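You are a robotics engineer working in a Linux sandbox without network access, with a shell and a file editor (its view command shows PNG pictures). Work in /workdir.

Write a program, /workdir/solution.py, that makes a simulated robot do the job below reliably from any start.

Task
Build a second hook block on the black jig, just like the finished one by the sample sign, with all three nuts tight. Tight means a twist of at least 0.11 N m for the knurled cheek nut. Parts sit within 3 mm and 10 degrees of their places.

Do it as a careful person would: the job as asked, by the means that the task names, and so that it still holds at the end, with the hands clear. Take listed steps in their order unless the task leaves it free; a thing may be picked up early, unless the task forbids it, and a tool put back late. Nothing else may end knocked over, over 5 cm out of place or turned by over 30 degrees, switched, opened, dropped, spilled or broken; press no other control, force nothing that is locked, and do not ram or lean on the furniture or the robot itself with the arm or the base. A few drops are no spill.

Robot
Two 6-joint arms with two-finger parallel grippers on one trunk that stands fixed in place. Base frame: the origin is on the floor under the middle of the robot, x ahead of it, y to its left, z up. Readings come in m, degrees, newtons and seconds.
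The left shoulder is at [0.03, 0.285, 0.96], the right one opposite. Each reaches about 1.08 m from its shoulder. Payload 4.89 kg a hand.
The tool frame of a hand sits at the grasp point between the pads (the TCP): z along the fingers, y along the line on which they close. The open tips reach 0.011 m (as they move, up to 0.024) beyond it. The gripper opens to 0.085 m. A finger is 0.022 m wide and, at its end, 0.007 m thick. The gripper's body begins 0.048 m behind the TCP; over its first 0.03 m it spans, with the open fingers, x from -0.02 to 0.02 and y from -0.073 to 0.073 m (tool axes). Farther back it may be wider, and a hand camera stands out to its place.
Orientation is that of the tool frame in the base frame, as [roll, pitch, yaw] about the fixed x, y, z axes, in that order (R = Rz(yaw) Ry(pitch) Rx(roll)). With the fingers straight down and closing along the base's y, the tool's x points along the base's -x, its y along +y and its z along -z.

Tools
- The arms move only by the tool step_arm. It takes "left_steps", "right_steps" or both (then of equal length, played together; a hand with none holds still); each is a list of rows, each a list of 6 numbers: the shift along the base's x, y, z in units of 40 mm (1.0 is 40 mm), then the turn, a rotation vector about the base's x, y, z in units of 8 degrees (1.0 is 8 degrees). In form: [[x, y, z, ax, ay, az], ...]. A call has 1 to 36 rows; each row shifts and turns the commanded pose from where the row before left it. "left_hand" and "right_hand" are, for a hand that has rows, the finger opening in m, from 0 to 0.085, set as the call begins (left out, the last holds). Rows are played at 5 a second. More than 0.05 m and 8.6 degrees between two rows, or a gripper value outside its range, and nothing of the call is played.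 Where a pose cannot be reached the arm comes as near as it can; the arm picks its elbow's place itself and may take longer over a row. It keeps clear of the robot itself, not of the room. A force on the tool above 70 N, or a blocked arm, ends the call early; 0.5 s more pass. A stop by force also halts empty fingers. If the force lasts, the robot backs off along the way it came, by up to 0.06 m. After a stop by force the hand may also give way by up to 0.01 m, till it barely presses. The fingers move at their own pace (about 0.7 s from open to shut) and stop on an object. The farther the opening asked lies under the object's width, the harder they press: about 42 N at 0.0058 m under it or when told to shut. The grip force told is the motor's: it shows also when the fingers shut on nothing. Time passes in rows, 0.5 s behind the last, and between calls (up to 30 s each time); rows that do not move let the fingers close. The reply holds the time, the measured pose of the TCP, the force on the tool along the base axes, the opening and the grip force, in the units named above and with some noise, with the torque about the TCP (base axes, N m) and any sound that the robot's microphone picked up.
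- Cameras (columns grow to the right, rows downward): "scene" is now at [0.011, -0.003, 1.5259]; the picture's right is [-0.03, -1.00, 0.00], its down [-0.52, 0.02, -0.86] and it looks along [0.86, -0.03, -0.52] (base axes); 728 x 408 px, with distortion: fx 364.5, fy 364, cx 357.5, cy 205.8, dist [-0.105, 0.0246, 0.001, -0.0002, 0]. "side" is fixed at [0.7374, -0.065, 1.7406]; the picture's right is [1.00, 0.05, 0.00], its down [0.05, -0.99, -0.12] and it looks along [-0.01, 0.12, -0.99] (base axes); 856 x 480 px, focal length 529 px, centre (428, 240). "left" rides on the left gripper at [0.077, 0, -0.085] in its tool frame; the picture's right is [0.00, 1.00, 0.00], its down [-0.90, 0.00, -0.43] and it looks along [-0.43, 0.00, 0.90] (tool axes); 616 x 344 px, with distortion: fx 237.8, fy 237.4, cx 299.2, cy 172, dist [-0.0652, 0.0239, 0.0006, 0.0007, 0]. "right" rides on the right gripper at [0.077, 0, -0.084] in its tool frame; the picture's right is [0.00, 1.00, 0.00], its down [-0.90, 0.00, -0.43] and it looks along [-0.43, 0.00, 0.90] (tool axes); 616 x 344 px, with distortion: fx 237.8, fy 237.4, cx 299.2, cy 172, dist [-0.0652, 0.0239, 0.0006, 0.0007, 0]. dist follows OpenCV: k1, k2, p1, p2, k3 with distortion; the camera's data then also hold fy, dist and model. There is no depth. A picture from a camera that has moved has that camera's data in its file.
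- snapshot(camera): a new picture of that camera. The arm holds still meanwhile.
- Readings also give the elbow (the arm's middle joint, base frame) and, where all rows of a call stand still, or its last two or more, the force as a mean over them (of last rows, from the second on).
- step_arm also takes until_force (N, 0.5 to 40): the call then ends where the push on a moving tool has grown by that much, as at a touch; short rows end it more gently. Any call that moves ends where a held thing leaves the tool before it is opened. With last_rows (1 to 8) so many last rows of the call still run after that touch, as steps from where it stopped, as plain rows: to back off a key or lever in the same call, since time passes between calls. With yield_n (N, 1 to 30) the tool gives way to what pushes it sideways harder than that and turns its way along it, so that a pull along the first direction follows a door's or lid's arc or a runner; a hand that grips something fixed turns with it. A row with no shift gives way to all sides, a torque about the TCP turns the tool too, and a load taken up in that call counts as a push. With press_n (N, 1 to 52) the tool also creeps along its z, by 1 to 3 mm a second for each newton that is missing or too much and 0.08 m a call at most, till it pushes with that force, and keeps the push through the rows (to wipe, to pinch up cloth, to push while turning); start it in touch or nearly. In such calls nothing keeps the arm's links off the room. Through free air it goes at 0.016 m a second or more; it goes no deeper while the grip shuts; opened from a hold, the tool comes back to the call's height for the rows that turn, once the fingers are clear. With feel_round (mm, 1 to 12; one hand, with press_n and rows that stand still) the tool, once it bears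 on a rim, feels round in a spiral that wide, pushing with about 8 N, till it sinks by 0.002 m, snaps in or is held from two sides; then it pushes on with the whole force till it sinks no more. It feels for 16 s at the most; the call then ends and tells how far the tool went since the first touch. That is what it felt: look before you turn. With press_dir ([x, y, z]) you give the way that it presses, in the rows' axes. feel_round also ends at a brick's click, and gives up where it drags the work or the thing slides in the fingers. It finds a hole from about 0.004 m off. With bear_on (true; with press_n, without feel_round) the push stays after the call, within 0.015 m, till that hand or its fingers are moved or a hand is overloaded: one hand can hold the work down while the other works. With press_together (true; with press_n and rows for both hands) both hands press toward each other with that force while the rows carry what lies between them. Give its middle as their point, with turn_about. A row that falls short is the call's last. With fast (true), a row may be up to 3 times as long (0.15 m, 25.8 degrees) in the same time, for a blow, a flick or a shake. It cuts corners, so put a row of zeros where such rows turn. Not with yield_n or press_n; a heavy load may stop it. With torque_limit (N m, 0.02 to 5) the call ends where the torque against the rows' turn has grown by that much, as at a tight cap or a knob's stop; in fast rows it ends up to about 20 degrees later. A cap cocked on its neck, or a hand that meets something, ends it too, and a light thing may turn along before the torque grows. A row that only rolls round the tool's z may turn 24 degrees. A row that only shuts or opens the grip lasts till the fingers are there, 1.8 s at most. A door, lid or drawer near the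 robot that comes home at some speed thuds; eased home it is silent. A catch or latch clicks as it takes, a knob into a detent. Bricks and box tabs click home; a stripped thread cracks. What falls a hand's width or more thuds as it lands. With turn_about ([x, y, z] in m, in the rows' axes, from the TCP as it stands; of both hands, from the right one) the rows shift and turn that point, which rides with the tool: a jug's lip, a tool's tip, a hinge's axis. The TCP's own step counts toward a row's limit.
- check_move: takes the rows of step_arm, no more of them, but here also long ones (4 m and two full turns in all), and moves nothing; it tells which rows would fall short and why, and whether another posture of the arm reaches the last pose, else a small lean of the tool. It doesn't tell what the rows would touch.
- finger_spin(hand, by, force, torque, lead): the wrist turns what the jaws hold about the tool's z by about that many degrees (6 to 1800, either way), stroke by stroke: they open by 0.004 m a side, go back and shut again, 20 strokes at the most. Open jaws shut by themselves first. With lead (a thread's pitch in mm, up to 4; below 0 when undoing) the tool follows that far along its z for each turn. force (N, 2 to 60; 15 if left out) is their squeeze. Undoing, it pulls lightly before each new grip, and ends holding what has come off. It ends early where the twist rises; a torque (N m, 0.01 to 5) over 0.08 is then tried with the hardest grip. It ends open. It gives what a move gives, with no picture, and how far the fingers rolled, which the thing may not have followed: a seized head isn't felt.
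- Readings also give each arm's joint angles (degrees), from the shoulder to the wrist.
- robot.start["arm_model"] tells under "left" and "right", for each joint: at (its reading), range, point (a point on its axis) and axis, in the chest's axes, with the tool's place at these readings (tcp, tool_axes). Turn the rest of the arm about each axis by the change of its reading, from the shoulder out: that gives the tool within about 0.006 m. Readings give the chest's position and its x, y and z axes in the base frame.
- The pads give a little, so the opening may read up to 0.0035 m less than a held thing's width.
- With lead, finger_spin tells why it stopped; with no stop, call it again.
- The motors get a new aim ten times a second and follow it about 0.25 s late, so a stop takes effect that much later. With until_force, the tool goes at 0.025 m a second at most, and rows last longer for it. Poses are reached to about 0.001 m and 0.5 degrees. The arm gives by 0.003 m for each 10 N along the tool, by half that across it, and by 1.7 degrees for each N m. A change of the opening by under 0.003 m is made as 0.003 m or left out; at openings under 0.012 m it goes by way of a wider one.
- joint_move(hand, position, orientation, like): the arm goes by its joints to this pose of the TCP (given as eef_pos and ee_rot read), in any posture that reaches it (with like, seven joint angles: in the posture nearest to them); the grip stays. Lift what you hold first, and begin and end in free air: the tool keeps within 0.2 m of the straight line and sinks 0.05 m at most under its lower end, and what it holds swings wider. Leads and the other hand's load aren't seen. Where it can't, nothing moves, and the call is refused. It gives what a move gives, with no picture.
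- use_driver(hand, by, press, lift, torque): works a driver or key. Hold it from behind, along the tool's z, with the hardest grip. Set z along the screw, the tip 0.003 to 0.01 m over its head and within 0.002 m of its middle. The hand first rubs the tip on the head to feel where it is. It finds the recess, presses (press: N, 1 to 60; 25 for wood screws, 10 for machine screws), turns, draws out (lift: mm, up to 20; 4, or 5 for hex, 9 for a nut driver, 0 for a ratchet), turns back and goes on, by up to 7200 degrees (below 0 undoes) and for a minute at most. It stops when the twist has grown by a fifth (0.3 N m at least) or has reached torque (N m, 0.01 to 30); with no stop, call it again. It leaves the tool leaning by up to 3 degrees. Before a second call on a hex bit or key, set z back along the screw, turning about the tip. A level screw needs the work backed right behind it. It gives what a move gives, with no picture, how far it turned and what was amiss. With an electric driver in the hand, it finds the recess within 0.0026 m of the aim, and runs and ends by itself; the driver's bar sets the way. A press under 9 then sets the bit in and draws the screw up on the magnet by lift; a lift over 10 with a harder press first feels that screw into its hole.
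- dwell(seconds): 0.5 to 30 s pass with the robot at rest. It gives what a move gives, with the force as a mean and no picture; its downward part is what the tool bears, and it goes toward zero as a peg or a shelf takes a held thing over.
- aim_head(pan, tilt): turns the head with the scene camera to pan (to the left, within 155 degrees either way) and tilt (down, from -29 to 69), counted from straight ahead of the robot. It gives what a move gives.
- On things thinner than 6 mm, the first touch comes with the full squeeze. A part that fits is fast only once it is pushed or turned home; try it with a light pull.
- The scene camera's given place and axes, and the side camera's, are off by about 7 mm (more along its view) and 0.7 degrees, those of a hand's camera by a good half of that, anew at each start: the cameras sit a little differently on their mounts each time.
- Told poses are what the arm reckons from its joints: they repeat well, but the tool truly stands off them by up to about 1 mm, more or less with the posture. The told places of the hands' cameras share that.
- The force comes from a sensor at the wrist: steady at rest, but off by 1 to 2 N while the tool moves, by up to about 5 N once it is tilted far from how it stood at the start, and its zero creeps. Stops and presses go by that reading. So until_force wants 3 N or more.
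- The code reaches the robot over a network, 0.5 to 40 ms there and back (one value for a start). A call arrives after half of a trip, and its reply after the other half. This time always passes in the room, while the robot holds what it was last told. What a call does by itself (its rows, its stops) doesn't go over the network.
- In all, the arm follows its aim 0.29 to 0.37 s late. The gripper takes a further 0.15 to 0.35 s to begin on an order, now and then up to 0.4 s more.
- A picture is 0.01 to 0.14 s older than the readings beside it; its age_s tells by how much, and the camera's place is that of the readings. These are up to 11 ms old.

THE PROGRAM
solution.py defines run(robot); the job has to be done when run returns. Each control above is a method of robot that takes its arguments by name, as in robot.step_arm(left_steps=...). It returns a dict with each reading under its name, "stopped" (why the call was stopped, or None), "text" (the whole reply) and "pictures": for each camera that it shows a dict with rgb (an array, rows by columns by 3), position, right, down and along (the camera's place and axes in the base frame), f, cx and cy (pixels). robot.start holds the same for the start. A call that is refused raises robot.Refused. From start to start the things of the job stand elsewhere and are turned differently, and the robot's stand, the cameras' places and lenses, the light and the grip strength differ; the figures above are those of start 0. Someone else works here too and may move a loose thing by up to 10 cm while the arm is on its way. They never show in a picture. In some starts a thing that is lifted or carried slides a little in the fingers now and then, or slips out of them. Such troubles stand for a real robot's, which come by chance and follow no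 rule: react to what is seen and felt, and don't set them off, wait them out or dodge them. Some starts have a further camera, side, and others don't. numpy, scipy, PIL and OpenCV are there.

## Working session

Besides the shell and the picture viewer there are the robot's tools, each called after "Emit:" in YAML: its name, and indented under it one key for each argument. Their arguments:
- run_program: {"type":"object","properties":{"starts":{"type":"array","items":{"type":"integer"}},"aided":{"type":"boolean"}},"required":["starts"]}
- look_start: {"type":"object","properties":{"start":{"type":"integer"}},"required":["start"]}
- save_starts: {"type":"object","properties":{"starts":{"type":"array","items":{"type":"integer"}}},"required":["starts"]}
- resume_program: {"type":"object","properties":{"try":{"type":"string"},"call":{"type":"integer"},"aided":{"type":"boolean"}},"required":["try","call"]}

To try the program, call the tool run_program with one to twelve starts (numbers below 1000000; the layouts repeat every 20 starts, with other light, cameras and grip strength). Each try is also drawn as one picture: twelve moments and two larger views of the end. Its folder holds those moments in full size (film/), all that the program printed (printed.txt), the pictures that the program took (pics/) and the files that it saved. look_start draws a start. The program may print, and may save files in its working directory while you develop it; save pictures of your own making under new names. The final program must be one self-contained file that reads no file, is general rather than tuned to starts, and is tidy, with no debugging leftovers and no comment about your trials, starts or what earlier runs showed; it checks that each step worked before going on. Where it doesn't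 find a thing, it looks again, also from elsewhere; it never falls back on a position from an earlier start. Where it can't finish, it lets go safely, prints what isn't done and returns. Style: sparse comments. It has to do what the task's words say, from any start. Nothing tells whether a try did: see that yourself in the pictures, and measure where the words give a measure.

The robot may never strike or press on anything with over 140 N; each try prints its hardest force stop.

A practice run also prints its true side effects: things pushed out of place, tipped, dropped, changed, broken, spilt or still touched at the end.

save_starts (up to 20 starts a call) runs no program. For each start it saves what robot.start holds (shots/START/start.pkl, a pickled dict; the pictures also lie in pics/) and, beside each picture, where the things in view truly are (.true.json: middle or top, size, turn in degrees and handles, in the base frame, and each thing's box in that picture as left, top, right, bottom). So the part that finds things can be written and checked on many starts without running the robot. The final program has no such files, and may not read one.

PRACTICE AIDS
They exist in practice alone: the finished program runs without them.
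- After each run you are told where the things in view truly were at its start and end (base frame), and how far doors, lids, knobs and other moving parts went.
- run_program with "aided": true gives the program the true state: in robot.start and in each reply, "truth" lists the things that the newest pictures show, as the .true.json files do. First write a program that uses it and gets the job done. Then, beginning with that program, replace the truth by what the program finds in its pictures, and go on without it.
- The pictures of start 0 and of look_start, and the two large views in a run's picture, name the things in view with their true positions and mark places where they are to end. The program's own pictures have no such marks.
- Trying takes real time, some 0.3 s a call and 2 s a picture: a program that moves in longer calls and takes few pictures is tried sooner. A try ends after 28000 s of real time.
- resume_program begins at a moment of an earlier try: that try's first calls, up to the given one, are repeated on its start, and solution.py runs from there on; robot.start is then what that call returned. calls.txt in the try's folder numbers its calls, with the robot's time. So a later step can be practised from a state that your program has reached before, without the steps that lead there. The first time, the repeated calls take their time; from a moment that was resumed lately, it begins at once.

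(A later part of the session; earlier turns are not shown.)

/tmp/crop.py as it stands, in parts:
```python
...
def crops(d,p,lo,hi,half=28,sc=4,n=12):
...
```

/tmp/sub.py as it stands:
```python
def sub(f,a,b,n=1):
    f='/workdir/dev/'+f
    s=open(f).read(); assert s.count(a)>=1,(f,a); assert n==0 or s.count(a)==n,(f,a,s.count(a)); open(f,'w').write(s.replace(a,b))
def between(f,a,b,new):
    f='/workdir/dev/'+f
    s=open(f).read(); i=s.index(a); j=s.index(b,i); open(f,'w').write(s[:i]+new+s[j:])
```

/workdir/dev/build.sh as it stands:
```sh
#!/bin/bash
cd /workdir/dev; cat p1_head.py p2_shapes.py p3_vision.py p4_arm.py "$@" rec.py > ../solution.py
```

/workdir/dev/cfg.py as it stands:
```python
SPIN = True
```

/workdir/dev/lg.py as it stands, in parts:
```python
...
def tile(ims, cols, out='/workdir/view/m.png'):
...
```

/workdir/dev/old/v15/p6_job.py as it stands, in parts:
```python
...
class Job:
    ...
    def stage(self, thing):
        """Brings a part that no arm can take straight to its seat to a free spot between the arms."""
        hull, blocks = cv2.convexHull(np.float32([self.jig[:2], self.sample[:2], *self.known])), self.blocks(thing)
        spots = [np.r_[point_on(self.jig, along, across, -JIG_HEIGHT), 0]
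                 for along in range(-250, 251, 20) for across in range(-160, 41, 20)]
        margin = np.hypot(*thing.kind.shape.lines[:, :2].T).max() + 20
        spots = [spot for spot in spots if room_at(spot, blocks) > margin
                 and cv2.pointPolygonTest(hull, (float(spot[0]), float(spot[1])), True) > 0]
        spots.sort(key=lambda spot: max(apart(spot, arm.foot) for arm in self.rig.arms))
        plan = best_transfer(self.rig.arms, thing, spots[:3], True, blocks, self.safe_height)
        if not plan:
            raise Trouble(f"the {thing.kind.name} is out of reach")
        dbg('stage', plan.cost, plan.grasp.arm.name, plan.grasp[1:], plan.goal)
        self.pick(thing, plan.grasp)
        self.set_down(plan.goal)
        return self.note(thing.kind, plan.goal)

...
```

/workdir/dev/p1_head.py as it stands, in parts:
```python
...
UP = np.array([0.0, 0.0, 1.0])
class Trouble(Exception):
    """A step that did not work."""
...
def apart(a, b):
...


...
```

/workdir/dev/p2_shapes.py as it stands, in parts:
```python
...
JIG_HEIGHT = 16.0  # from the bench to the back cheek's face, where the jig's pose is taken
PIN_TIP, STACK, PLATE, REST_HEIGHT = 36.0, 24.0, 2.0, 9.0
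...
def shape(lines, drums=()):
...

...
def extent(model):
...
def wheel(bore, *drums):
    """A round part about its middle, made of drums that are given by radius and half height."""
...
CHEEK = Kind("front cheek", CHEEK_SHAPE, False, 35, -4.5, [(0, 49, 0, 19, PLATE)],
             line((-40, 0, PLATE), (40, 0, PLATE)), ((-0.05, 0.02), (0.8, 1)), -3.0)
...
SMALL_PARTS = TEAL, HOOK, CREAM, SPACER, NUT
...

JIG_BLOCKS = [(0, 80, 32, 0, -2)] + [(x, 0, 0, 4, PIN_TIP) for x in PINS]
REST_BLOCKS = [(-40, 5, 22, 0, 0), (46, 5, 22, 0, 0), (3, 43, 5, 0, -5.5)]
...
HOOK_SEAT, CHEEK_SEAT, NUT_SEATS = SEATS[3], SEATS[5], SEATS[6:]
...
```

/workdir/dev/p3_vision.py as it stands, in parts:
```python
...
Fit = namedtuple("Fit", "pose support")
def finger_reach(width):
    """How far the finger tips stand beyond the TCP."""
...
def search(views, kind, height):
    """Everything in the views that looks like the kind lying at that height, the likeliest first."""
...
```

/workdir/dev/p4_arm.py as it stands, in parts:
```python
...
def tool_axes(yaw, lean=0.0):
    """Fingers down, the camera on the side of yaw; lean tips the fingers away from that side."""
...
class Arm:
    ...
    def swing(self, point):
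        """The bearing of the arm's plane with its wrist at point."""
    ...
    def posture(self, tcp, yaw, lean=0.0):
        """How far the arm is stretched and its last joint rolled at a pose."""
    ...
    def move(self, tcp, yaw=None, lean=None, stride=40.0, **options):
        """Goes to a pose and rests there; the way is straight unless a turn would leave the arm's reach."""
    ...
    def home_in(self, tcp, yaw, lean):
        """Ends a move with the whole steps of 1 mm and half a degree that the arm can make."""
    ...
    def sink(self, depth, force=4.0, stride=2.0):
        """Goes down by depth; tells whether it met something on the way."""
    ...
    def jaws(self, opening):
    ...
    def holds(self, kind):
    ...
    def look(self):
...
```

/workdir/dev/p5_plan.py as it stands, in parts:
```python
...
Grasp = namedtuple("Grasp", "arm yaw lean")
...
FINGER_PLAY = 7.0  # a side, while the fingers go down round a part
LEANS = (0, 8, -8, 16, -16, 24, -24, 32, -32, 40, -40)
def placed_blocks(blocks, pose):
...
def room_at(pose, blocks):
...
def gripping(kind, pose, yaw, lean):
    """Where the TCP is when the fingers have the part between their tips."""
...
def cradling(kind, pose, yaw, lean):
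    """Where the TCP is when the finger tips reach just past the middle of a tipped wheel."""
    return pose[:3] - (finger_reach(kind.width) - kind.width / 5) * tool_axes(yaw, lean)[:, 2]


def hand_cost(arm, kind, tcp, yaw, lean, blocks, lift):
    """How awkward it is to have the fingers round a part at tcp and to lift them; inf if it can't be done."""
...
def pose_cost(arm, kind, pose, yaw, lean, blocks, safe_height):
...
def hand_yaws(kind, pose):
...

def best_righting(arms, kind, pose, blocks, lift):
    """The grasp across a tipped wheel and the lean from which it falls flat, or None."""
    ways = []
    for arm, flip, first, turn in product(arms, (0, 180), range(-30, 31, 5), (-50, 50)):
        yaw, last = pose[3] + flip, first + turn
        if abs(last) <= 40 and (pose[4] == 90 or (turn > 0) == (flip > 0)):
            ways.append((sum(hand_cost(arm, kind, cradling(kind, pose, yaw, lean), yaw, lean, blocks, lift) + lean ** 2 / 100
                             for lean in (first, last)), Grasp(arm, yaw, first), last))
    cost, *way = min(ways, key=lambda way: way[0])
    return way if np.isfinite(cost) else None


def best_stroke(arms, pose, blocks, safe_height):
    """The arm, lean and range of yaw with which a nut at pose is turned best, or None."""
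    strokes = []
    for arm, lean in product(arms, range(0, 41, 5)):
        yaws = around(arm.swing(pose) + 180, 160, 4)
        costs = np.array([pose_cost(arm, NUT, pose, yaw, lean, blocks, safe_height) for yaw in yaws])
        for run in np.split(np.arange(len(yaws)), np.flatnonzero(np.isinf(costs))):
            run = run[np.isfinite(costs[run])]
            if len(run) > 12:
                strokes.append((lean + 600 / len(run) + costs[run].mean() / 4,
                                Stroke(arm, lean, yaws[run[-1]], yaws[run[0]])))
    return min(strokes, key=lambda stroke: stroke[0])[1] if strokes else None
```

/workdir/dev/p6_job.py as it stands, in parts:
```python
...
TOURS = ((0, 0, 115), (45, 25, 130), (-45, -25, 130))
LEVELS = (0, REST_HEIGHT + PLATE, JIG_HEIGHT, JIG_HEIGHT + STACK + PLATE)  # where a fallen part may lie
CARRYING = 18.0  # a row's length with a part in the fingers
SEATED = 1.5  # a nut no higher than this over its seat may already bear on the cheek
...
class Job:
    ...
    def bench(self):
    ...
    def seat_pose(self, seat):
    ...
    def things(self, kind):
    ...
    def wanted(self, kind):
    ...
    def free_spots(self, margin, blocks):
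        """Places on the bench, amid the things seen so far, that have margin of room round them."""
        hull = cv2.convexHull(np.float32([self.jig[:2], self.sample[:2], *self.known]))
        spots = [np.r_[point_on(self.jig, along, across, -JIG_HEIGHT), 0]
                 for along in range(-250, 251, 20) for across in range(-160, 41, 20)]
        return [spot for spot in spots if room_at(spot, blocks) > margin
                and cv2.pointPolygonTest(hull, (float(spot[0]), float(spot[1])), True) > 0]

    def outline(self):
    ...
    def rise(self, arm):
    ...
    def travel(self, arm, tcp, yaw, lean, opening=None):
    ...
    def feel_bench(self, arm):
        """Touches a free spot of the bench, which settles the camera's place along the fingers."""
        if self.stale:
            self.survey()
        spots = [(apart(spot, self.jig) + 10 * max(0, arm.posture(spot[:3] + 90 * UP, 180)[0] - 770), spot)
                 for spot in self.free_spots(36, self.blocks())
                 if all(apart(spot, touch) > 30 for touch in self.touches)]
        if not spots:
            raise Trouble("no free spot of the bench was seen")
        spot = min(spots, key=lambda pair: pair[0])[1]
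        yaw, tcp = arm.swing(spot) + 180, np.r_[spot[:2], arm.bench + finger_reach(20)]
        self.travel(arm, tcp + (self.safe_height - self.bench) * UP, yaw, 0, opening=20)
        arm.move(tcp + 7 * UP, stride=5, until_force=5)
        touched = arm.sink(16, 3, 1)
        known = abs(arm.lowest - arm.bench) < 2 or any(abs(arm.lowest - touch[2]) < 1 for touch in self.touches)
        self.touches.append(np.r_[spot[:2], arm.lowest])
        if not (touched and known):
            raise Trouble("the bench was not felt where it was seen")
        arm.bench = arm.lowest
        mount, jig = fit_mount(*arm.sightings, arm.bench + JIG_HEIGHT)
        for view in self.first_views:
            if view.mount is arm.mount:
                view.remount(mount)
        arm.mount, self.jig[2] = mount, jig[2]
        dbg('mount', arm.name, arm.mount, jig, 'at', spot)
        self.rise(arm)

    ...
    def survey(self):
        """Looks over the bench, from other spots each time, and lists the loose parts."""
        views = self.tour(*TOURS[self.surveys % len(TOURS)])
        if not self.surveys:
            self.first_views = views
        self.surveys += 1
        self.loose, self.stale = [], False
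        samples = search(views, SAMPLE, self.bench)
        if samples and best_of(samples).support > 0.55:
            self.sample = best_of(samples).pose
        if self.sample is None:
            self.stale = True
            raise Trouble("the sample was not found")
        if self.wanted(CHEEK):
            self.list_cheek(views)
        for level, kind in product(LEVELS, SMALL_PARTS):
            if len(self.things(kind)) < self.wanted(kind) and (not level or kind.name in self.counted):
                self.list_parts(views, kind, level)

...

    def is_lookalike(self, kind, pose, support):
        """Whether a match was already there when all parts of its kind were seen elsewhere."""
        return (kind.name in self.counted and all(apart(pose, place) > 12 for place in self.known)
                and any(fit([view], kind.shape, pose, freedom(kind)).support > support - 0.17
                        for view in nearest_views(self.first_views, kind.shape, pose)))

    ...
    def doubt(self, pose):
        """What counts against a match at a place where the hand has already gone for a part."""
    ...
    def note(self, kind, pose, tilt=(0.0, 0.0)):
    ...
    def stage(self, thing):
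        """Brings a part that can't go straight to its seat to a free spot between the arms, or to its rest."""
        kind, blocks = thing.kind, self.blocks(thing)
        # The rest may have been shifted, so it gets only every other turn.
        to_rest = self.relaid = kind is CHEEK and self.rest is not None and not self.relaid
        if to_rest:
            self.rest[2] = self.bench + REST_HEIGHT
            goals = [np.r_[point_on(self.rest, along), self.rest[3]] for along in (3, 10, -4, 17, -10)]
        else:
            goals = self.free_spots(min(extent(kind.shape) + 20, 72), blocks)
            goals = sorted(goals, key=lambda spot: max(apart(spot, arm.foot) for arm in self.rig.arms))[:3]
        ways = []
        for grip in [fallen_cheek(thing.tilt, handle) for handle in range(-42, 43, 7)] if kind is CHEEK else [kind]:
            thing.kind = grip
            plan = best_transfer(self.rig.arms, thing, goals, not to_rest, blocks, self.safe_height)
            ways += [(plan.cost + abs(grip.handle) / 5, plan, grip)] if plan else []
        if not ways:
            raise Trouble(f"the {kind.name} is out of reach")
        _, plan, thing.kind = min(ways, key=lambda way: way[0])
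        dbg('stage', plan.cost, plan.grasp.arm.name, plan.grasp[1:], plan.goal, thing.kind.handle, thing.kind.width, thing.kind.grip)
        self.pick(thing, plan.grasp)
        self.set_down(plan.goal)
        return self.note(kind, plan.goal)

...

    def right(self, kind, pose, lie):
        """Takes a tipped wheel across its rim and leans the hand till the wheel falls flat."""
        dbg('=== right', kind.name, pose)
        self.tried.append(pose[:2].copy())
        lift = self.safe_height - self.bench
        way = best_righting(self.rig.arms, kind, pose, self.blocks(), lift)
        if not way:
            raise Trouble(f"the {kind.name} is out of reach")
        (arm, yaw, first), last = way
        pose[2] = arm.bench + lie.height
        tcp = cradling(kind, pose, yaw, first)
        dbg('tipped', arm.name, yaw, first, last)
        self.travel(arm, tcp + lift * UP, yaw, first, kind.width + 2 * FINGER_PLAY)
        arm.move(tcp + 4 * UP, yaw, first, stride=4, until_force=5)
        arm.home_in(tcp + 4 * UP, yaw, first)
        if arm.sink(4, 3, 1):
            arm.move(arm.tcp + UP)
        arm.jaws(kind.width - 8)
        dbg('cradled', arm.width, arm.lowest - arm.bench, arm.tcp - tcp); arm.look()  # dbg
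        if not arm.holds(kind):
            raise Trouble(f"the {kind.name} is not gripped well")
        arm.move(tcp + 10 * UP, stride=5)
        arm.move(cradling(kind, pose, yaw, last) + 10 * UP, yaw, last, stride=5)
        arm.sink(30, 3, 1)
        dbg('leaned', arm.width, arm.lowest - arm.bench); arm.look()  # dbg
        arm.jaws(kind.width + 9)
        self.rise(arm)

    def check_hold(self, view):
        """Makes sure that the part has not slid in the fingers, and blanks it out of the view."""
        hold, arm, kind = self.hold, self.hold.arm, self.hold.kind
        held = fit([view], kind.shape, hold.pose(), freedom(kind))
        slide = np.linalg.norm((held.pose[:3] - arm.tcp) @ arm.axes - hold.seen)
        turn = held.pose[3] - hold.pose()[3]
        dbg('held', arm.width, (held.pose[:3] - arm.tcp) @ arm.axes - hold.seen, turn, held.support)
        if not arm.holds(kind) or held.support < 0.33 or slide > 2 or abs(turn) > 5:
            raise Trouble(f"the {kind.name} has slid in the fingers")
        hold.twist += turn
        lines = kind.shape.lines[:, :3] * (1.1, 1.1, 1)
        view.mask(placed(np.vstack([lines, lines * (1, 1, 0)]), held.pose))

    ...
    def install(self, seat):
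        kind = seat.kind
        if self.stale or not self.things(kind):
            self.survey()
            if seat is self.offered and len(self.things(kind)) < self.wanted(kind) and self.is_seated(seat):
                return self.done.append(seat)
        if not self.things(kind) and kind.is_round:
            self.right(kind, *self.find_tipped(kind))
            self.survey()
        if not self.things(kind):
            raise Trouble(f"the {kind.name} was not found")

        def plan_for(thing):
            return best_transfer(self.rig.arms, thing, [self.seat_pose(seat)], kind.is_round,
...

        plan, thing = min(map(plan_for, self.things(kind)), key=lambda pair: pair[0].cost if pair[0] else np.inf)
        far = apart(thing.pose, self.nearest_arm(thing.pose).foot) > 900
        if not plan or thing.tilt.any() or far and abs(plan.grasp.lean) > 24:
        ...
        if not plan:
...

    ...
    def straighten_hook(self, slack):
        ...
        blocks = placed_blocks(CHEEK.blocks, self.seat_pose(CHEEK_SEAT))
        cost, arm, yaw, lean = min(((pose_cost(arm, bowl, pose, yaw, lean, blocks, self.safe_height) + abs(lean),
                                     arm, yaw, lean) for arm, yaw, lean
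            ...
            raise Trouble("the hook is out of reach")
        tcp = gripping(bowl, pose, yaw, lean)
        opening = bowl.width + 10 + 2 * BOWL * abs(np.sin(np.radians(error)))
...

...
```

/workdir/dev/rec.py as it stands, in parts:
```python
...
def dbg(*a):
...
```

Emit:
run_program:
  starts: [13,4,6]
  aided: true

```text
start 13: the program ran to its end; ended at 654 s after 364 calls; force stops 0; side effects: none; picture: runs/028_start13/film.png
truly, at the start (base frame, m): small cream sheave middle [0.853, 0.217, 0.772], turned -10.0 degrees; large teal sheave middle [0.807, 0.295, 0.772], turned -26.0 degrees; hook spacer middle [0.715, 0.191, 0.764], turned -117.0 degrees; red hook middle [0.67, 0.4, 0.764], turned -44.0 degrees; hook spacer middle [0.755, 0.159, 0.764], turned 13.0 degrees; front cheek middle [0.743, 0.048, 0.77], turned -93.0 degrees; knurled cheek nut middle [0.684, 0.118, 0.765], turned -36.0 degrees; knurled cheek nut middle [0.751, -0.05, 0.765], turned 12.0 degrees; knurled cheek nut middle [0.689, -0.175, 0.765], turned 96.0 degrees; finished hook block middle [0.805, -0.159, 0.779], turned -90.0 degrees; pinned back cheek middle [0.83, 0.084, 0.793], turned -90.0 degrees; iron assembly jig middle [0.83, 0.084, 0.769], turned -90.0 degrees; cheek rest middle [0.743, 0.044, 0.764], turned -93.0 degrees
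truly, at the end (base frame, m): small cream sheave middle [0.831, 0.132, 0.788], turned 1.0 degrees; large teal sheave middle [0.831, 0.086, 0.788], turned -72.0 degrees; hook spacer middle [0.845, 0.058, 0.784], turned -176.0 degrees; red hook middle [0.832, 0.011, 0.787], turned -88.0 degrees; hook spacer middle [0.831, 0.032, 0.78], turned 12.0 degrees; front cheek middle [0.743, 0.048, 0.77], turned -93.0 degrees; knurled cheek nut middle [0.684, 0.118, 0.765], turned -36.0 degrees; knurled cheek nut middle [0.751, -0.05, 0.765], turned 12.0 degrees; knurled cheek nut middle [0.689, -0.175, 0.765], turned 96.0 degrees
truly, parts that move: zero button slides from 0 (shut) to 3 (open) mm: -0 at the start, -0 to -0 on the way, -0 at the end; tachometer spindle turns from 0 (shut) to 360 (open) degrees: -0 at the start, -0 to -0 on the way, -0 at the end; tachometer pointer turns from 0 (shut) to 270 (open) degrees: 0 at the start, 0 to 0 on the way, 0 at the end; kitchen scale tare button slides from 0 (shut) to 2 (open) mm: -0 at the start, -0 to -0 on the way, -0 at the end; smooth black clockwork motor winding square turns from 0 (shut) to -360 (open) degrees: 0 at the start, 0 to 0 on the way, 0 at the end; electric motor reversing lever turns from 0 (shut) to 28 (open) degrees: 0 at the start, 0 to 0 on the way, 0 at the end; smooth black clockwork motor drive shaft turns from 0 (shut) to 360 (open) degrees: 0 at the start, 0 to 0 on the way, 0 at the end
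[67] test drop
[141] test drop
[213] the spacer is not where it was seen
[262] the spacer is not gripped well
[312] the spacer is not gripped well
[361] the spacer is not gripped well
Not finished: the spacer is not gripped well; upper spacer not fitted; front cheek not fitted; middle nut not fitted; wide end nut not fitted; hook end nut not fitted
cpu 114.9

start 4: the program ran to its end; ended at 762 s after 417 calls; force stops 0; side effects: none; picture: runs/028_start4/film.png
truly, at the start (base frame, m): small cream sheave middle [0.646, 0.134, 0.772], turned -58.0 degrees; large teal sheave middle [0.811, 0.083, 0.772], turned 150.0 degrees; hook spacer middle [0.769, 0.009, 0.764], turned 123.0 degrees; red hook middle [0.841, 0.189, 0.764], turned -101.0 degrees; hook spacer middle [0.866, 0.132, 0.764], turned 5.0 degrees; front cheek middle [0.63, 0.028, 0.77], turned -134.0 degrees; knurled cheek nut middle [0.542, -0.06, 0.765], turned -112.0 degrees; knurled cheek nut middle [0.437, -0.082, 0.765], turned 133.0 degrees; knurled cheek nut middle [0.393, -0.208, 0.765], turned -141.0 degrees; sample sign middle [0.545, -0.269, 0.773], turned -135.0 degrees; kitchen scale tare button middle [0.526, -0.37, 0.779], slid to -0.0 (shut 0.0, open 0.002); broken mainspring middle [0.639, -0.254, 0.764], turned -135.0 degrees; finished hook block middle [0.492, -0.222, 0.779], turned -135.0 degrees; kitchen scale middle [0.626, -0.392, 0.769], turned -135.0 degrees; zero button middle [0.746, -0.244, 0.783], slid to -0.0 (shut 0.0, open 0.003); hand tachometer middle [0.763, -0.233, 0.772], turned 33.0 degrees
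truly, at the end (base frame, m): small cream sheave middle [0.716, -0.033, 0.788], turned -47.0 degrees; large teal sheave middle [0.683, -0.065, 0.788], turned 178.0 degrees; hook spacer middle [0.604, -0.03, 0.768], turned -58.0 degrees; red hook middle [0.628, -0.116, 0.787], turned -136.0 degrees; hook spacer middle [0.643, -0.102, 0.78], turned -27.0 degrees; front cheek middle [0.63, 0.028, 0.77], turned -134.0 degrees; knurled cheek nut middle [0.542, -0.06, 0.765], turned -112.0 degrees; knurled cheek nut middle [0.437, -0.082, 0.765], turned 133.0 degrees; knurled cheek nut middle [0.393, -0.208, 0.765], turned -141.0 degrees; kitchen scale tare button middle [0.526, -0.37, 0.779], slid to -0.0 (shut 0.0, open 0.002); sample sign middle [0.545, -0.268, 0.773], turned -135.0 degrees; finished hook block middle [0.492, -0.222, 0.779], turned -135.0 degrees; kitchen scale middle [0.626, -0.392, 0.769], turned -135.0 degrees; broken mainspring middle [0.639, -0.254, 0.764], turned -135.0 degrees; zero button middle [0.746, -0.244, 0.783], slid to -0.0 (shut 0.0, open 0.003); hand tachometer middle [0.763, -0.233, 0.772], turned 33.0 degrees
truly, parts that move: kitchen scale tare button slides from 0 (shut) to 2 (open) mm: -0 at the start, -0 to -0 on the way, -0 at the end; zero button slides from 0 (shut) to 3 (open) mm: -0 at the start, -0 to -0 on the way, -0 at the end; tachometer spindle turns from 0 (shut) to 360 (open) degrees: -0 at the start, -0 to -0 on the way, -0 at the end; tachometer pointer turns from 0 (shut) to 270 (open) degrees: 0 at the start, 0 to 0 on the way, 0 at the end; smooth black clockwork motor winding square turns from 0 (shut) to -360 (open) degrees: 0 at the start, 0 to 0 on the way, 0 at the end
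[68] test drop
[146] test drop
[171] something is in the hand's way
[242] the hook has been moved
[286] the spacer is not where it was seen
[329] the spacer is out of reach
[372] the spacer is out of reach
[415] the spacer is out of reach
Not finished: the spacer is out of reach; upper spacer not fitted; front cheek not fitted; middle nut not fitted; wide end nut not fitted; hook end nut not fitted
cpu 150.3

start 6: the program ran to its end; ended at 753 s after 412 calls; force stops 0; side effects: none; picture: runs/028_start6/film.png
truly, at the start (base frame, m): small cream sheave middle [0.877, 0.018, 0.772], turned -78.0 degrees; large teal sheave middle [0.901, 0.103, 0.772], turned -102.0 degrees; hook spacer middle [0.633, -0.228, 0.764], turned -106.0 degrees; red hook middle [0.775, 0.104, 0.764], turned 60.0 degrees; hook spacer middle [0.853, 0.149, 0.764], turned 142.0 degrees; front cheek middle [0.66, 0.017, 0.77], turned -124.0 degrees; knurled cheek nut middle [0.628, -0.101, 0.765], turned -114.0 degrees; knurled cheek nut middle [0.531, -0.16, 0.765], turned -141.0 degrees; knurled cheek nut middle [0.459, -0.146, 0.765], turned 5.0 degrees; kitchen scale middle [0.661, -0.428, 0.769], turned -135.0 degrees; cheek rest middle [0.658, 0.014, 0.764], turned -124.0 degrees; kitchen scale tare button middle [0.561, -0.406, 0.779], slid to -0.0 (shut 0.0, open 0.002); broken mainspring middle [0.674, -0.29, 0.764], turned -135.0 degrees; zero button middle [0.782, -0.28, 0.783], slid to -0.0 (shut 0.0, open 0.003); sample sign middle [0.58, -0.304, 0.773], turned -135.0 degrees; hand tachometer middle [0.798, -0.269, 0.772], turned 33.0 degrees
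truly, at the end (base frame, m): small cream sheave middle [0.749, -0.073, 0.788], turned -90.0 degrees; large teal sheave middle [0.716, -0.106, 0.788], turned -87.0 degrees; hook spacer middle [0.692, -0.138, 0.78], turned 36.0 degrees; red hook middle [0.775, 0.104, 0.764], turned 60.0 degrees; hook spacer middle [0.852, 0.149, 0.764], turned 143.0 degrees; front cheek middle [0.66, 0.017, 0.77], turned -124.0 degrees; knurled cheek nut middle [0.578, -0.062, 0.765], turned -101.0 degrees; knurled cheek nut middle [0.531, -0.16, 0.765], turned -141.0 degrees; knurled cheek nut middle [0.459, -0.146, 0.765], turned 5.0 degrees; kitchen scale tare button middle [0.561, -0.406, 0.779], slid to -0.0 (shut 0.0, open 0.002); finished hook block middle [0.528, -0.257, 0.779], turned -135.0 degrees; sample sign middle [0.58, -0.304, 0.773], turned -135.0 degrees; kitchen scale middle [0.661, -0.428, 0.769], turned -135.0 degrees; broken mainspring middle [0.674, -0.29, 0.764], turned -135.0 degrees; zero button middle [0.782, -0.28, 0.783], slid to -0.0 (shut 0.0, open 0.003)
truly, parts that move: kitchen scale tare button slides from 0 (shut) to 2 (open) mm: -0 at the start, -0 to -0 on the way, -0 at the end; zero button slides from 0 (shut) to 3 (open) mm: -0 at the start, -0 to -0 on the way, -0 at the end; tachometer spindle turns from 0 (shut) to 360 (open) degrees: -0 at the start, -0 to -0 on the way, -0 at the end; tachometer pointer turns from 0 (shut) to 270 (open) degrees: 0 at the start, 0 to 0 on the way, 0 at the end
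[68] test drop
[147] test drop
[227] the lower spacer does not go onto its pin
[317] the lower spacer does not go onto its pin
[404] the lower spacer does not go onto its pin
Not finished: the lower spacer does not go onto its pin; lower spacer not fitted; hook not fitted; upper spacer not fitted; front cheek not fitted; middle nut not fitted; wide end nut not fitted; hook end nut not fitted
cpu 92.3
```

```bash
cd /workdir; for s in 13 4 6; do echo == $s; awk '/DROPPED|=== |candidate|close look|cradled|leaned|TROUBLE|seen (cream|spacer)|found (cream|spacer)|gripped/{print}' runs/028_start$s/dbg.txt | cut -c1-120 | grep -vE "top \[" | head -34; done; python3 - <<'E'
import sys; sys.path.insert(0,'/tmp')
from crop import *
a=crops('runs/028_start13',(845,58,784),141,270,40,3,6); b=crops('runs/028_start4',(604,-30,768),146,330,40,3,6); c=crops('runs/028_start6',(692,-138,780),147,230,40,3,6)
tile(a+b+c,6)
E
```

```text
== 13
[41] seen cream sheave [853.47, 217.64, 758.6, 0.0] 0.89
[41] seen spacer [755.18, 159.54, 758.6, 0.0] 0.98
[41] seen spacer [715.34, 191.65, 758.6, 0.0] 0.91
[50] === plan cream sheave 1.86 left (np.float64(180.0), 0) 0.0
[53] found cream sheave 0.84 [853.32, 217.4, 759.61, 0.0] 0.86 eye [10.08, 0.33, -176.99]
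[65] DROPPED cream sheave cheek [743.55, 47.68, 822.12, 0.0]
[67] !!! TROUBLE test drop [744.4, 46.7, 812.9] 70.4
[88] seen spacer [754.86, 159.74, 759.61, 0.0] 0.95
[88] seen spacer [715.78, 191.13, 759.61, 0.0] 0.89
[88] seen cream sheave [745.59, 43.62, 770.61, 0.0] 0.84
[88] === plan cream sheave 7.59 left (np.float64(165.0), 0) 15.0
[91] found cream sheave 0.9 [744.92, 44.1, 770.61, 0.0] 0.86 eye [8.82, -1.29, -164.71]
[108] === plan teal sheave 2.27 left (np.float64(180.0), 0) -45.0
[127] === plan lower spacer 7.51 left (np.float64(180.0), 0) 0.0
[129] found spacer 0.92 [715.01, 191.45, 759.61, 0.0] 0.86 eye [9.06, -1.33, -175.7]
[139] DROPPED lower spacer (24, 3) [833.3, 60.46, 821.61, 0.0]
[141] !!! TROUBLE test drop [833.0, 60.2, 847.0] 70.0
[161] seen spacer [755.57, 159.48, 759.61, 0.0] 0.97
[161] seen spacer [827.24, 94.02, 801.61, 0.0] 0.66
[161] === plan lower spacer 7.56 left (np.float64(180.0), 0) 0.0
[164] found spacer 0.93 [754.88, 159.36, 759.61, 0.0] 0.86 eye [9.04, -0.92, -175.72]
[190] === plan hook 3.13 left (np.float64(516.0662605910361), 0) -45.89
[211] === plan upper spacer 7.0 left (np.float64(105.0), 0) -15.0
[213] found spacer 0.97 [830.03, 86.88, 801.61, 0.0] 0.41 eye [16.56, -2.46, -133.83]
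[213] !!! TROUBLE the spacer is not where it was seen [845.1, 25.6, 847.1] 30.1
[250] candidate [786.6, 303.67, 767.61, 8.84, 90.0, 0.0] 0.29 0.5
[250] candidate [677.96, 382.81, 767.61, -0.64, 90.0, 0.0] 0.3 0.5
[250] candidate [650.04, 408.02, 767.61, 4.59, 90.0, 0.0] 0.26 0.5
[250] candidate [832.55, 293.32, 767.61, 174.42, 90.0, 0.0] 0.23 0.5
[250] candidate [804.92, 280.71, 767.61, -0.96, 90.0, 0.0] 0.27 0.49
[250] candidate [786.63, 310.79, 767.61, 170.92, 90.0, 0.0] 0.27 0.49
[250] candidate [840.43, 225.35, 767.61, 13.78, 90.0, 0.0] 0.18 0.49
[250] candidate [835.25, 268.45, 767.61, 155.29, 90.0, 0.0] 0.24 0.48
[250] candidate [729.58, 179.73, 767.61, -2.95, 90.0, 0.0] 0.4 0.48
== 4
[41] seen cream sheave [645.08, 134.91, 760.5, 0.0] 0.85
[41] seen spacer [864.85, 132.72, 760.5, 0.0] 0.93
[41] seen spacer [769.95, 8.92, 760.5, 0.0] 0.92
[50] === plan cream sheave 2.41 left (np.float64(165.0), 0) 15.0
[53] found cream sheave 0.88 [645.27, 134.21, 760.03, 0.0] 0.87 eye [7.94, 3.12, -176.19]
[66] DROPPED cream sheave cheek [631.08, 28.37, 822.33, 15.0]
[68] !!! TROUBLE test drop [631.1, 28.4, 813.0] 70.3
[90] seen spacer [865.41, 132.32, 760.33, 0.0] 0.96
[90] seen spacer [768.75, 9.83, 760.33, 0.0] 0.94
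[90] seen cream sheave [630.65, 28.78, 771.33, 0.0] 0.88
[90] === plan cream sheave 7.22 right (np.float64(210.0), 0) 0.0
[93] found cream sheave 0.89 [632.17, 28.12, 771.33, 0.0] 0.88 eye [10.36, 1.89, -167.18]
[111] === plan teal sheave 1.69 left (np.float64(165.0), 0) 30.0
[131] === plan lower spacer 7.08 right (np.float64(195.0), 0) 0.0
[134] found spacer 0.93 [770.16, 8.37, 760.33, 0.0] 0.83 eye [10.47, 2.08, -175.89]
[144] DROPPED lower spacer (24, 3) [666.5, -87.01, 822.03, 0.0]
[146] !!! TROUBLE test drop [666.8, -87.6, 847.8] 70.3
[166] seen spacer [865.25, 132.61, 760.33, 0.0] 0.96
[166] seen spacer [542.15, -280.53, 760.33, 0.0] 0.65
[166] === plan lower spacer 7.22 right (np.float64(180.0), 0) 15.0
[169] found spacer 0.33 [552.84, -293.08, 760.33, 0.0] 0.4 eye [20.22, 12.53, -176.88]
[171] !!! TROUBLE something is in the hand's way [553.0, -292.9, 809.5] 30.3
[192] seen spacer [865.31, 132.03, 760.33, 0.0] 0.9
[192] === plan lower spacer 8.14 left (np.float64(165.0), 0) -30.0
[194] found spacer 0.92 [865.45, 132.32, 760.03, 0.0] 0.93 eye [33.59, 4.65, -176.03]
[237] === plan hook 3.91 left (np.float64(239.15533079737617), 0) -34.3
[242] !!! TROUBLE the hook has been moved [844.7, 209.0, 790.0] 31.8
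[264] seen spacer [710.4, -29.12, 802.33, 0.0] 0.66
[264] === plan hook 4.08 left (np.float64(240.23915293714907), 0) -36.61
[283] === plan upper spacer 6.88 right (np.float64(150.0), 0) 75.0
[286] found spacer 0.74 [716.32, -33.52, 802.33, 0.0] 0.58 eye [17.43, 1.1, -134.89]
[286] !!! TROUBLE the spacer is not where it was seen [770.9, -63.4, 847.4] 30.3
[323] candidate [807.92, 95.16, 768.33, 143.1, 90.0, 0.0] 0.24 0.5
[323] candidate [807.81, 93.79, 768.33, 136.6, 90.0, 0.0] 0.3 0.5
== 6
[41] seen cream sheave [878.06, 15.93, 759.0, 0.0] 0.88
[41] seen spacer [632.94, -228.99, 759.0, 0.0] 0.93
[41] seen spacer [853.69, 148.06, 759.0, 0.0] 0.93
[50] === plan cream sheave 11.67 left (np.float64(150.0), 8) -15.0
[53] found cream sheave 0.72 [877.23, 17.45, 759.79, 0.0] 0.78 eye [39.94, -2.63, -171.06]
[66] DROPPED cream sheave cheek [660.9, 16.38, 822.48, -15.0]
[68] !!! TROUBLE test drop [660.6, 16.4, 815.1] 70.0
[90] seen spacer [852.93, 148.26, 760.48, 0.0] 0.94
[90] seen spacer [632.87, -228.6, 760.48, 0.0] 0.94
[90] seen cream sheave [660.38, 17.15, 771.48, 0.0] 0.83
[90] === plan cream sheave 7.23 right (np.float64(195.0), 0) 0.0
[93] found cream sheave 0.93 [659.77, 16.24, 771.48, 0.0] 0.92 eye [2.69, 1.77, -155.33]
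[111] === plan teal sheave 6.63 left (np.float64(180.0), 0) 15.0
[131] === plan lower spacer 7.15 right (np.float64(195.0), 0) 0.0
[134] found spacer 0.98 [632.88, -228.53, 760.48, 0.0] 0.95 eye [3.47, 1.38, -164.42]
[145] DROPPED lower spacer (24, 3) [702.82, -122.4, 821.79, 0.0]
[147] !!! TROUBLE test drop [703.4, -122.0, 847.6] 70.8
[167] seen spacer [853.4, 148.4, 760.48, 0.0] 0.95
[167] seen spacer [694.47, -136.69, 771.48, 0.0] 0.95
[167] === plan lower spacer 10.66 left (np.float64(180.0), 0) 15.0
[169] found spacer 0.91 [853.15, 148.47, 759.79, 0.0] 0.86 eye [10.69, 2.16, -173.87]
[227] !!! TROUBLE the lower spacer does not go onto its pin [680.1, -140.9, 808.3] 16.0
[254] seen spacer [852.98, 148.23, 760.48, 0.0] 0.81
[254] seen spacer [699.01, -138.0, 771.48, 0.0] 0.66
[254] === plan lower spacer 10.09 left (np.float64(180.0), 0) 0.0
[256] found spacer 0.93 [853.16, 148.43, 759.79, 0.0] 0.89 eye [11.31, 2.08, -173.96]
[317] !!! TROUBLE the lower spacer does not go onto its pin [679.2, -142.7, 809.1] 16.0
[344] seen spacer [852.97, 149.01, 760.48, 0.0] 0.79
[344] seen spacer [694.57, -140.62, 771.48, 0.0] 0.85
[344] === plan lower spacer 10.25 left (np.float64(180.0), 0) 0.0
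[346] found spacer 0.92 [852.7, 149.06, 759.79, 0.0] 0.83 eye [10.73, 1.4, -173.8]
[404] !!! TROUBLE the lower spacer does not go onto its pin [678.5, -143.9, 808.1] 15.6
```

View /workdir/view/m.png

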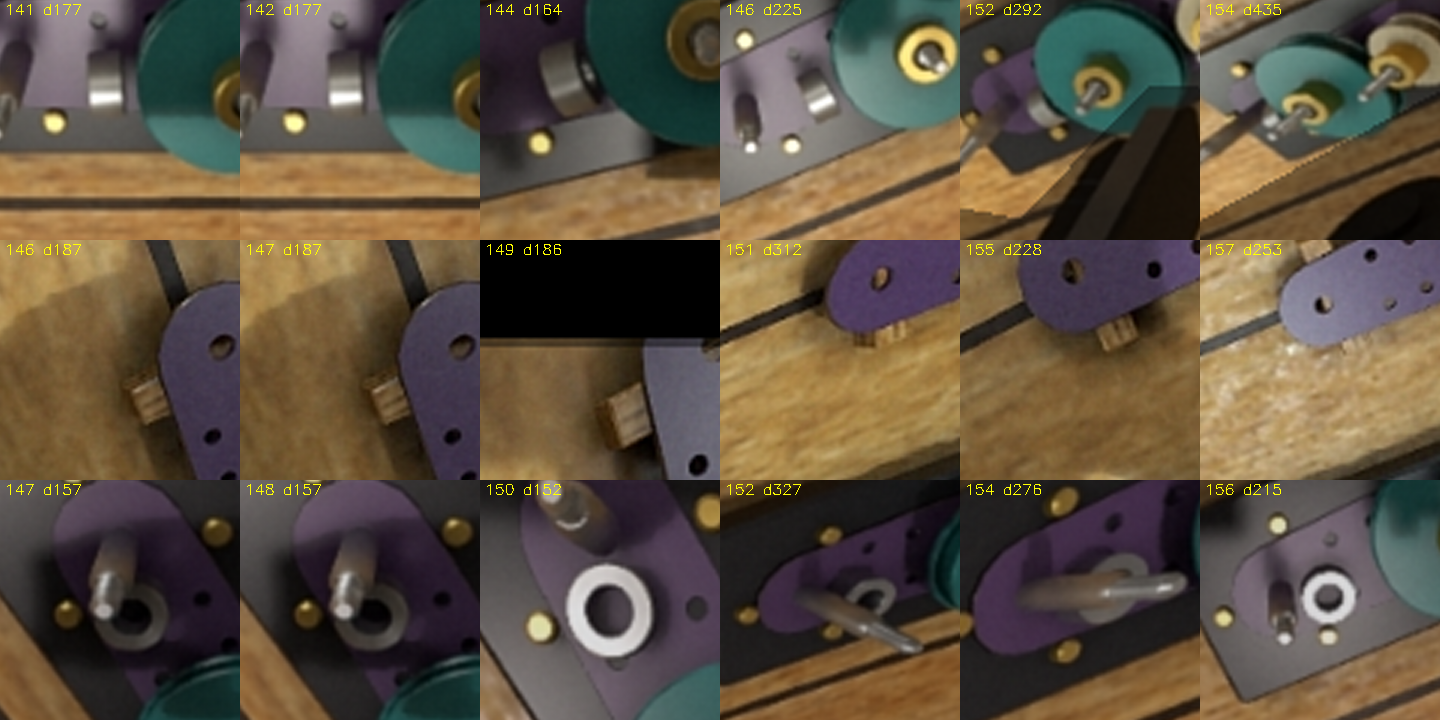

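```bash
cd /workdir; grep -E "close look|=== right" runs/028_start4/dbg.txt | head -4; grep -A1 "close look" runs/028_start4/dbg.txt | grep tipped | head -3;  python3 - <<'E'
import sys; sys.path.insert(0,'/tmp')
from crop import *
b=crops('runs/028_start4',(604,-30,768),157,335,45,3,100)
tile(b[::max(1,len(b)//10)][:9]+b[-3:],6)
E
```

```text
[329] close look [604.67, -31.13, 768.33, 30.46, 90.0, 0.0]
[329] === right spacer [605.27, -31.05, 768.33, 31.11, 90.0, 0.0]
[372] close look [604.42, -30.79, 768.33, 30.63, 90.0, 0.0]
[372] === right spacer [605.25, -31.19, 768.33, 30.23, 90.0, 0.0]
[329] tipped? [605.67, -32.13, 768.33, 30.0, 90.0, 0.0] 0.55 [0.7, 0.72, 0.75] [0.13, 0.7, 2.92]
[372] tipped? [605.42, -31.79, 768.33, 30.0, 90.0, 0.0] 0.57 [0.78, 0.77, 0.8] [0.12, 1.08, 5.0]
[415] tipped? [605.33, -31.77, 768.33, 30.0, 90.0, 0.0] 0.56 [0.79, 0.7, 0.79] [0.26, 1.08, 1.81]
```

View /workdir/view/m.png

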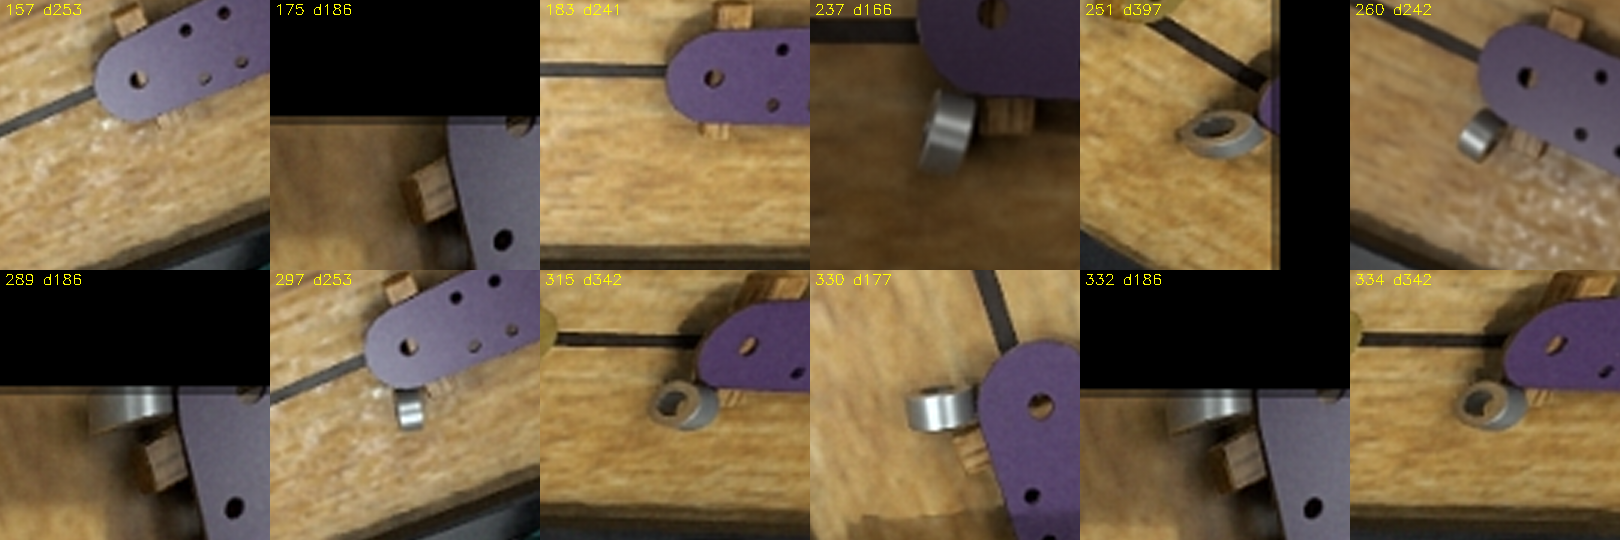

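```bash
cd /workdir; cat > /tmp/e8.py <<'E'
exec(open('/tmp/sub.py').read())
between('p6_job.py','        for level, kind in product(LEVELS','    def is_lookalike(','''        for kind in SMALL_PARTS:
            self.list_parts(views, kind, [None])
        for kind in SMALL_PARTS:
            if kind.name in self.counted:
                self.list_parts(views, kind, self.floors())

    def floors(self):
        """The flat things on which a fallen part may lie."""
        cheeks = [thing.pose for thing in self.things(CHEEK)] + [self.seat_pose(CHEEK_SEAT)] * (CHEEK_SEAT in self.done)
        return placed_blocks([(0, 80, 32, 0, 0)], self.jig) + [placed_blocks(CHEEK.blocks, pose)[0] for pose in cheeks]

    def list_parts(self, views, kind, floors):
        """Lists the parts of a kind that lie upright on these floors; None stands for the bench."""
        if len(self.things(kind)) == self.wanted(kind):
            return
        found = [Fit(pose, support - self.doubt(pose)) for floor in floors
                 for pose, support in search(views, kind, floor[-1] if floor else self.bench)
                 if not floor or room_at(pose, [floor]) <= 0]
        for pose, support in sorted(found, key=lambda each: -each.support):
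            if support < (0.6 if kind.is_round else 0.55):
                return
            higher = [block for block in self.blocks() if block[-1] > pose[2] + 0.5]
            if room_at(pose, higher) > 3 and not self.is_lookalike(kind, pose, support):
                dbg('seen', kind.name, pose, support)
                self.note(kind, pose)
            if len(self.things(kind)) == self.wanted(kind):
                return self.counted.add(kind.name)

''')
sub('p6_job.py','''LEVELS = (0, REST_HEIGHT + PLATE, JIG_HEIGHT, JIG_HEIGHT + STACK + PLATE)  # where a fallen part may lie
''','')
sub('p6_job.py','''        plan, thing = min(map(plan_for, self.things(kind)), key=lambda pair: pair[0].cost if pair[0] else np.inf)
''','''        # A part that has fallen onto something goes first, as it may be in the way.
        plan, thing = min(map(plan_for, self.things(kind)),
                          key=lambda pair: pair[0].cost - 10 * pair[1].raised if pair[0] else np.inf)
''')
between('p6_job.py','    def right(self','    def check_hold(','''    def move_wheel(self, kind, grasp, pose, goal, lean, lift):
        """Takes a tipped wheel at pose and sets it down at goal with the hand at that lean."""
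        arm, yaw, first = grasp
        tcp = cradling(kind, pose, yaw, first)
        dbg('tipped', arm.name, yaw, first, lean, kind.width, kind.grip, goal)
        self.travel(arm, tcp + (self.safe_height - self.bench) * UP, yaw, first, kind.width + 2 * FINGER_PLAY)
        arm.move(tcp + 4 * UP, yaw, first, stride=4, until_force=5)
        arm.home_in(tcp + 4 * UP, yaw, first)
        if arm.sink(4, 3, 1):
            arm.move(arm.tcp + UP)
        arm.jaws(kind.width - 8)
        dbg('cradled', arm.width, arm.lowest - arm.bench, arm.tcp - tcp); arm.look()  # dbg
        if not arm.holds(kind):
            raise Trouble(f"the {kind.name} is not gripped well")
        arm.move(tcp + lift * UP, stride=15)
        tcp = cradling(kind, goal, yaw, lean)
        for up in sorted({lift, 10}, reverse=True):
            arm.move(tcp + up * UP, yaw, lean, stride=CARRYING)
        arm.sink(30, 3, 1)
        dbg('leaned', arm.width, arm.lowest - arm.bench); arm.look()  # dbg
        arm.jaws(kind.width + 9)
        self.rise(arm)

    def right(self, kind, pose, lie):
        """Leans a tipped wheel over till it falls flat; one that is hemmed in is first brought out by its faces."""
        dbg('=== right', kind.name, pose)
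        self.tried.append(pose[:2].copy())
        arms, blocks, lift = self.rig.arms, self.blocks(), self.safe_height - self.bench
        across = kind._replace(grip=-kind.width / 5)
        way = best_righting(arms, across, pose, blocks, lift)
        if not way and lie.tilt == 90:
            spot = self.open_spots(50, blocks)[0]
            goal = np.r_[spot[:2], pose[2:]]
            grips = [kind._replace(width=2 * lie.shape.drums[0, 4], grip=grip) for grip in (across.grip, kind.width / 4)]
            grasp, faces = best_retrieval(arms, grips, pose, goal, blocks, lift)
            self.move_wheel(faces, grasp, pose, goal, grasp.lean, lift)
            pose, way = goal, best_righting(arms, across, goal, blocks, lift)
        if not way:
            raise Trouble(f"the {kind.name} is out of reach")
        self.move_wheel(across, way[0], pose, pose, way[1], 10)

''')
sub('p6_job.py','''            goals = self.free_spots(min(extent(kind.shape) + 20, 72), blocks)
            goals = sorted(goals, key=lambda spot: max(apart(spot, arm.foot) for arm in self.rig.arms))[:3]
''','''            goals = self.handy_spots(min(extent(kind.shape) + 20, 72), blocks)[:3]
''')
sub('p6_job.py','self.open_spots(50, blocks)[0]','self.handy_spots(45, blocks)[0]')
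sub('p6_job.py','''        return [spot for spot in spots if room_at(spot, blocks) > margin
                and cv2.pointPolygonTest(hull, (float(spot[0]), float(spot[1])), True) > 0]
''','''        spots = [spot for spot in spots if room_at(spot, blocks) > margin
                 and cv2.pointPolygonTest(hull, (float(spot[0]), float(spot[1])), True) > 0]
        if not spots:
            raise Trouble("no free spot of the bench was seen")
        return spots

    def handy_spots(self, margin, blocks):
        """The free spots, those that both arms reach best first."""
        return sorted(self.free_spots(margin, blocks), key=lambda spot: max(apart(spot, arm.foot) for arm in self.rig.arms))
''')
between('p6_job.py','''        spots = [(apart(spot, self.jig) + 10 * max(0''','''        yaw, tcp = arm.swing(spot)''','''        spot = min(self.free_spots(36, self.blocks()), key=lambda spot: (
            any(apart(spot, touch) <= 30 for touch in self.touches),
            apart(spot, self.jig) + 10 * max(0, arm.posture(spot[:3] + 90 * UP, 180)[0] - 770)))
''')
sub('p5_plan.py','''    """Where the TCP is when the finger tips reach just past the middle of a tipped wheel."""
    return pose[:3] - (finger_reach(kind.width) - kind.width / 5) * tool_axes(yaw, lean)[:, 2]''','''    """Where the TCP is with the fingers round a tipped wheel, whose grip counts from its middle."""
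    return pose[:3] - (finger_reach(kind.width) + kind.grip) * tool_axes(yaw, lean)[:, 2]''')
between('p5_plan.py','def best_righting(','def best_stroke(','''def cradling_cost(arm, kind, stations, yaw, blocks, lift):
    """How awkward it is to hold a tipped wheel at these poses and leans."""
    return sum(hand_cost(arm, kind, cradling(kind, pose, yaw, lean), yaw, lean, blocks, lift) + lean ** 2 / 100
               for pose, lean in stations)


def cheapest(ways):
    """The best of some ways that each begin with their cost, without it; None if none can be done."""
    cost, *way = min(ways, key=lambda way: way[0])
    return way if np.isfinite(cost) else None


def best_righting(arms, kind, pose, blocks, lift):
    """The grasp across a tipped wheel and the lean from which it falls flat, or None."""
    return cheapest((cradling_cost(arm, kind, [(pose, lean), (pose, lean + turn)], pose[3] + flip, blocks, lift),
                     Grasp(arm, pose[3] + flip, lean), lean + turn)
                    for arm, flip, lean, turn in product(arms, (0, 180), range(-30, 31, 5), (-50, 50))
                    if abs(lean + turn) <= 40 and (pose[4] == 90 or (turn > 0) == (flip > 0)))


def best_retrieval(arms, grips, pose, goal, blocks, lift):
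    """The grasp and grip by which a wheel on its rim is taken by its faces and brought to goal, or None."""
    return cheapest((cradling_cost(arm, grip, [(pose, lean), (goal, lean)], pose[3] + side, blocks, lift) + grip.grip,
                     Grasp(arm, pose[3] + side, lean), grip)
                    for arm, grip, side, lean in product(arms, grips, (-90, 90), LEANS[:7]))


''')
sub('p6_job.py','''        if not way and lie.tilt == 90:
            spot = self.handy_spots(45, blocks)[0]
            goal = np.r_[spot[:2], pose[2:]]
            grips = [kind._replace(width=2 * lie.shape.drums[0, 4], grip=grip) for grip in (across.grip, kind.width / 4)]
            grasp, faces = best_retrieval(arms, grips, pose, goal, blocks, lift)
            self.move_wheel(faces, grasp, pose, goal, grasp.lean, lift)
            pose, way = goal, best_righting(arms, across, goal, blocks, lift)
''','''        if not way and lie.tilt == 90:
            goal = np.r_[self.handy_spots(40, blocks)[0][:2], pose[2:]]
            grips = [kind._replace(width=2 * lie.shape.drums[0, 4], grip=grip) for grip in (across.grip, kind.width / 4)]
            if retrieval := best_retrieval(arms, grips, pose, goal, blocks, lift):
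                grasp, faces = retrieval
                self.move_wheel(faces, grasp, pose, goal, grasp.lean, lift)
                pose, way = goal, best_righting(arms, across, goal, blocks, lift)
''')
between('p6_job.py','''        cost, arm, yaw, lean = min(((pose_cost(arm, bowl''','''        tcp = gripping(bowl''','''        way = cheapest((pose_cost(arm, bowl, pose, yaw, lean, blocks, self.safe_height) + abs(lean), arm, yaw, lean)
                       for arm, yaw, lean in product(self.rig.arms, hand_yaws(bowl, pose), LEANS))
        if not way:
            raise Trouble("the hook is out of reach")
        arm, yaw, lean = way
''')
sub('p2_shapes.py','JIG_BLOCKS = [(0, 80, 32, 0, -2)]','JIG_BLOCKS = [(0, 80, 32, 0, -3)]')
E
python3 /tmp/e8.py;  dev/build.sh p5_plan.py p6_job.py cfg.py; python3 dev/replay.py runs/025_start103 200; python3 --version; grep -n "def doubt" -A3 dev/p6_job.py
```

```text
reached 200
Python 3.13.15
400:    def doubt(self, pose):
401-        """What counts against a match at a place where the hand has already gone for a part."""
402-        return 0.12 * any(apart(pose, place) < 5 for place in self.tried)
403-
```

```bash
cd /workdir; cat runs/0{15,16,19,25,27,28}_*/dbg.txt | awk '/\] seen (nut|spacer|cream|teal|hook)/{k=$3; b=int($NF*20)/20; c[k" "b]++} END{for(x in c) print x, c[x]}' | sort | awk '{a[$1]=a[$1]" "$2":"$3} END{for(k in a) print k, a[k]}'
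```

```text
spacer  0.6:3 0.65:6 0.75:4 0.8:10 0.85:21 0.9:96 0.95:93
nut  0.6:3 0.65:6 0.7:16 0.75:30 0.8:68 0.85:118 0.9:185 0.95:48
hook  0.6:4 0.65:8 0.7:7 0.75:20 0.8:53 0.85:20 0.9:2
cream  0.7:11 0.75:21 0.8:20 0.85:21 0.9:5
teal  0.8:2 0.85:14 0.9:81 0.95:3
```

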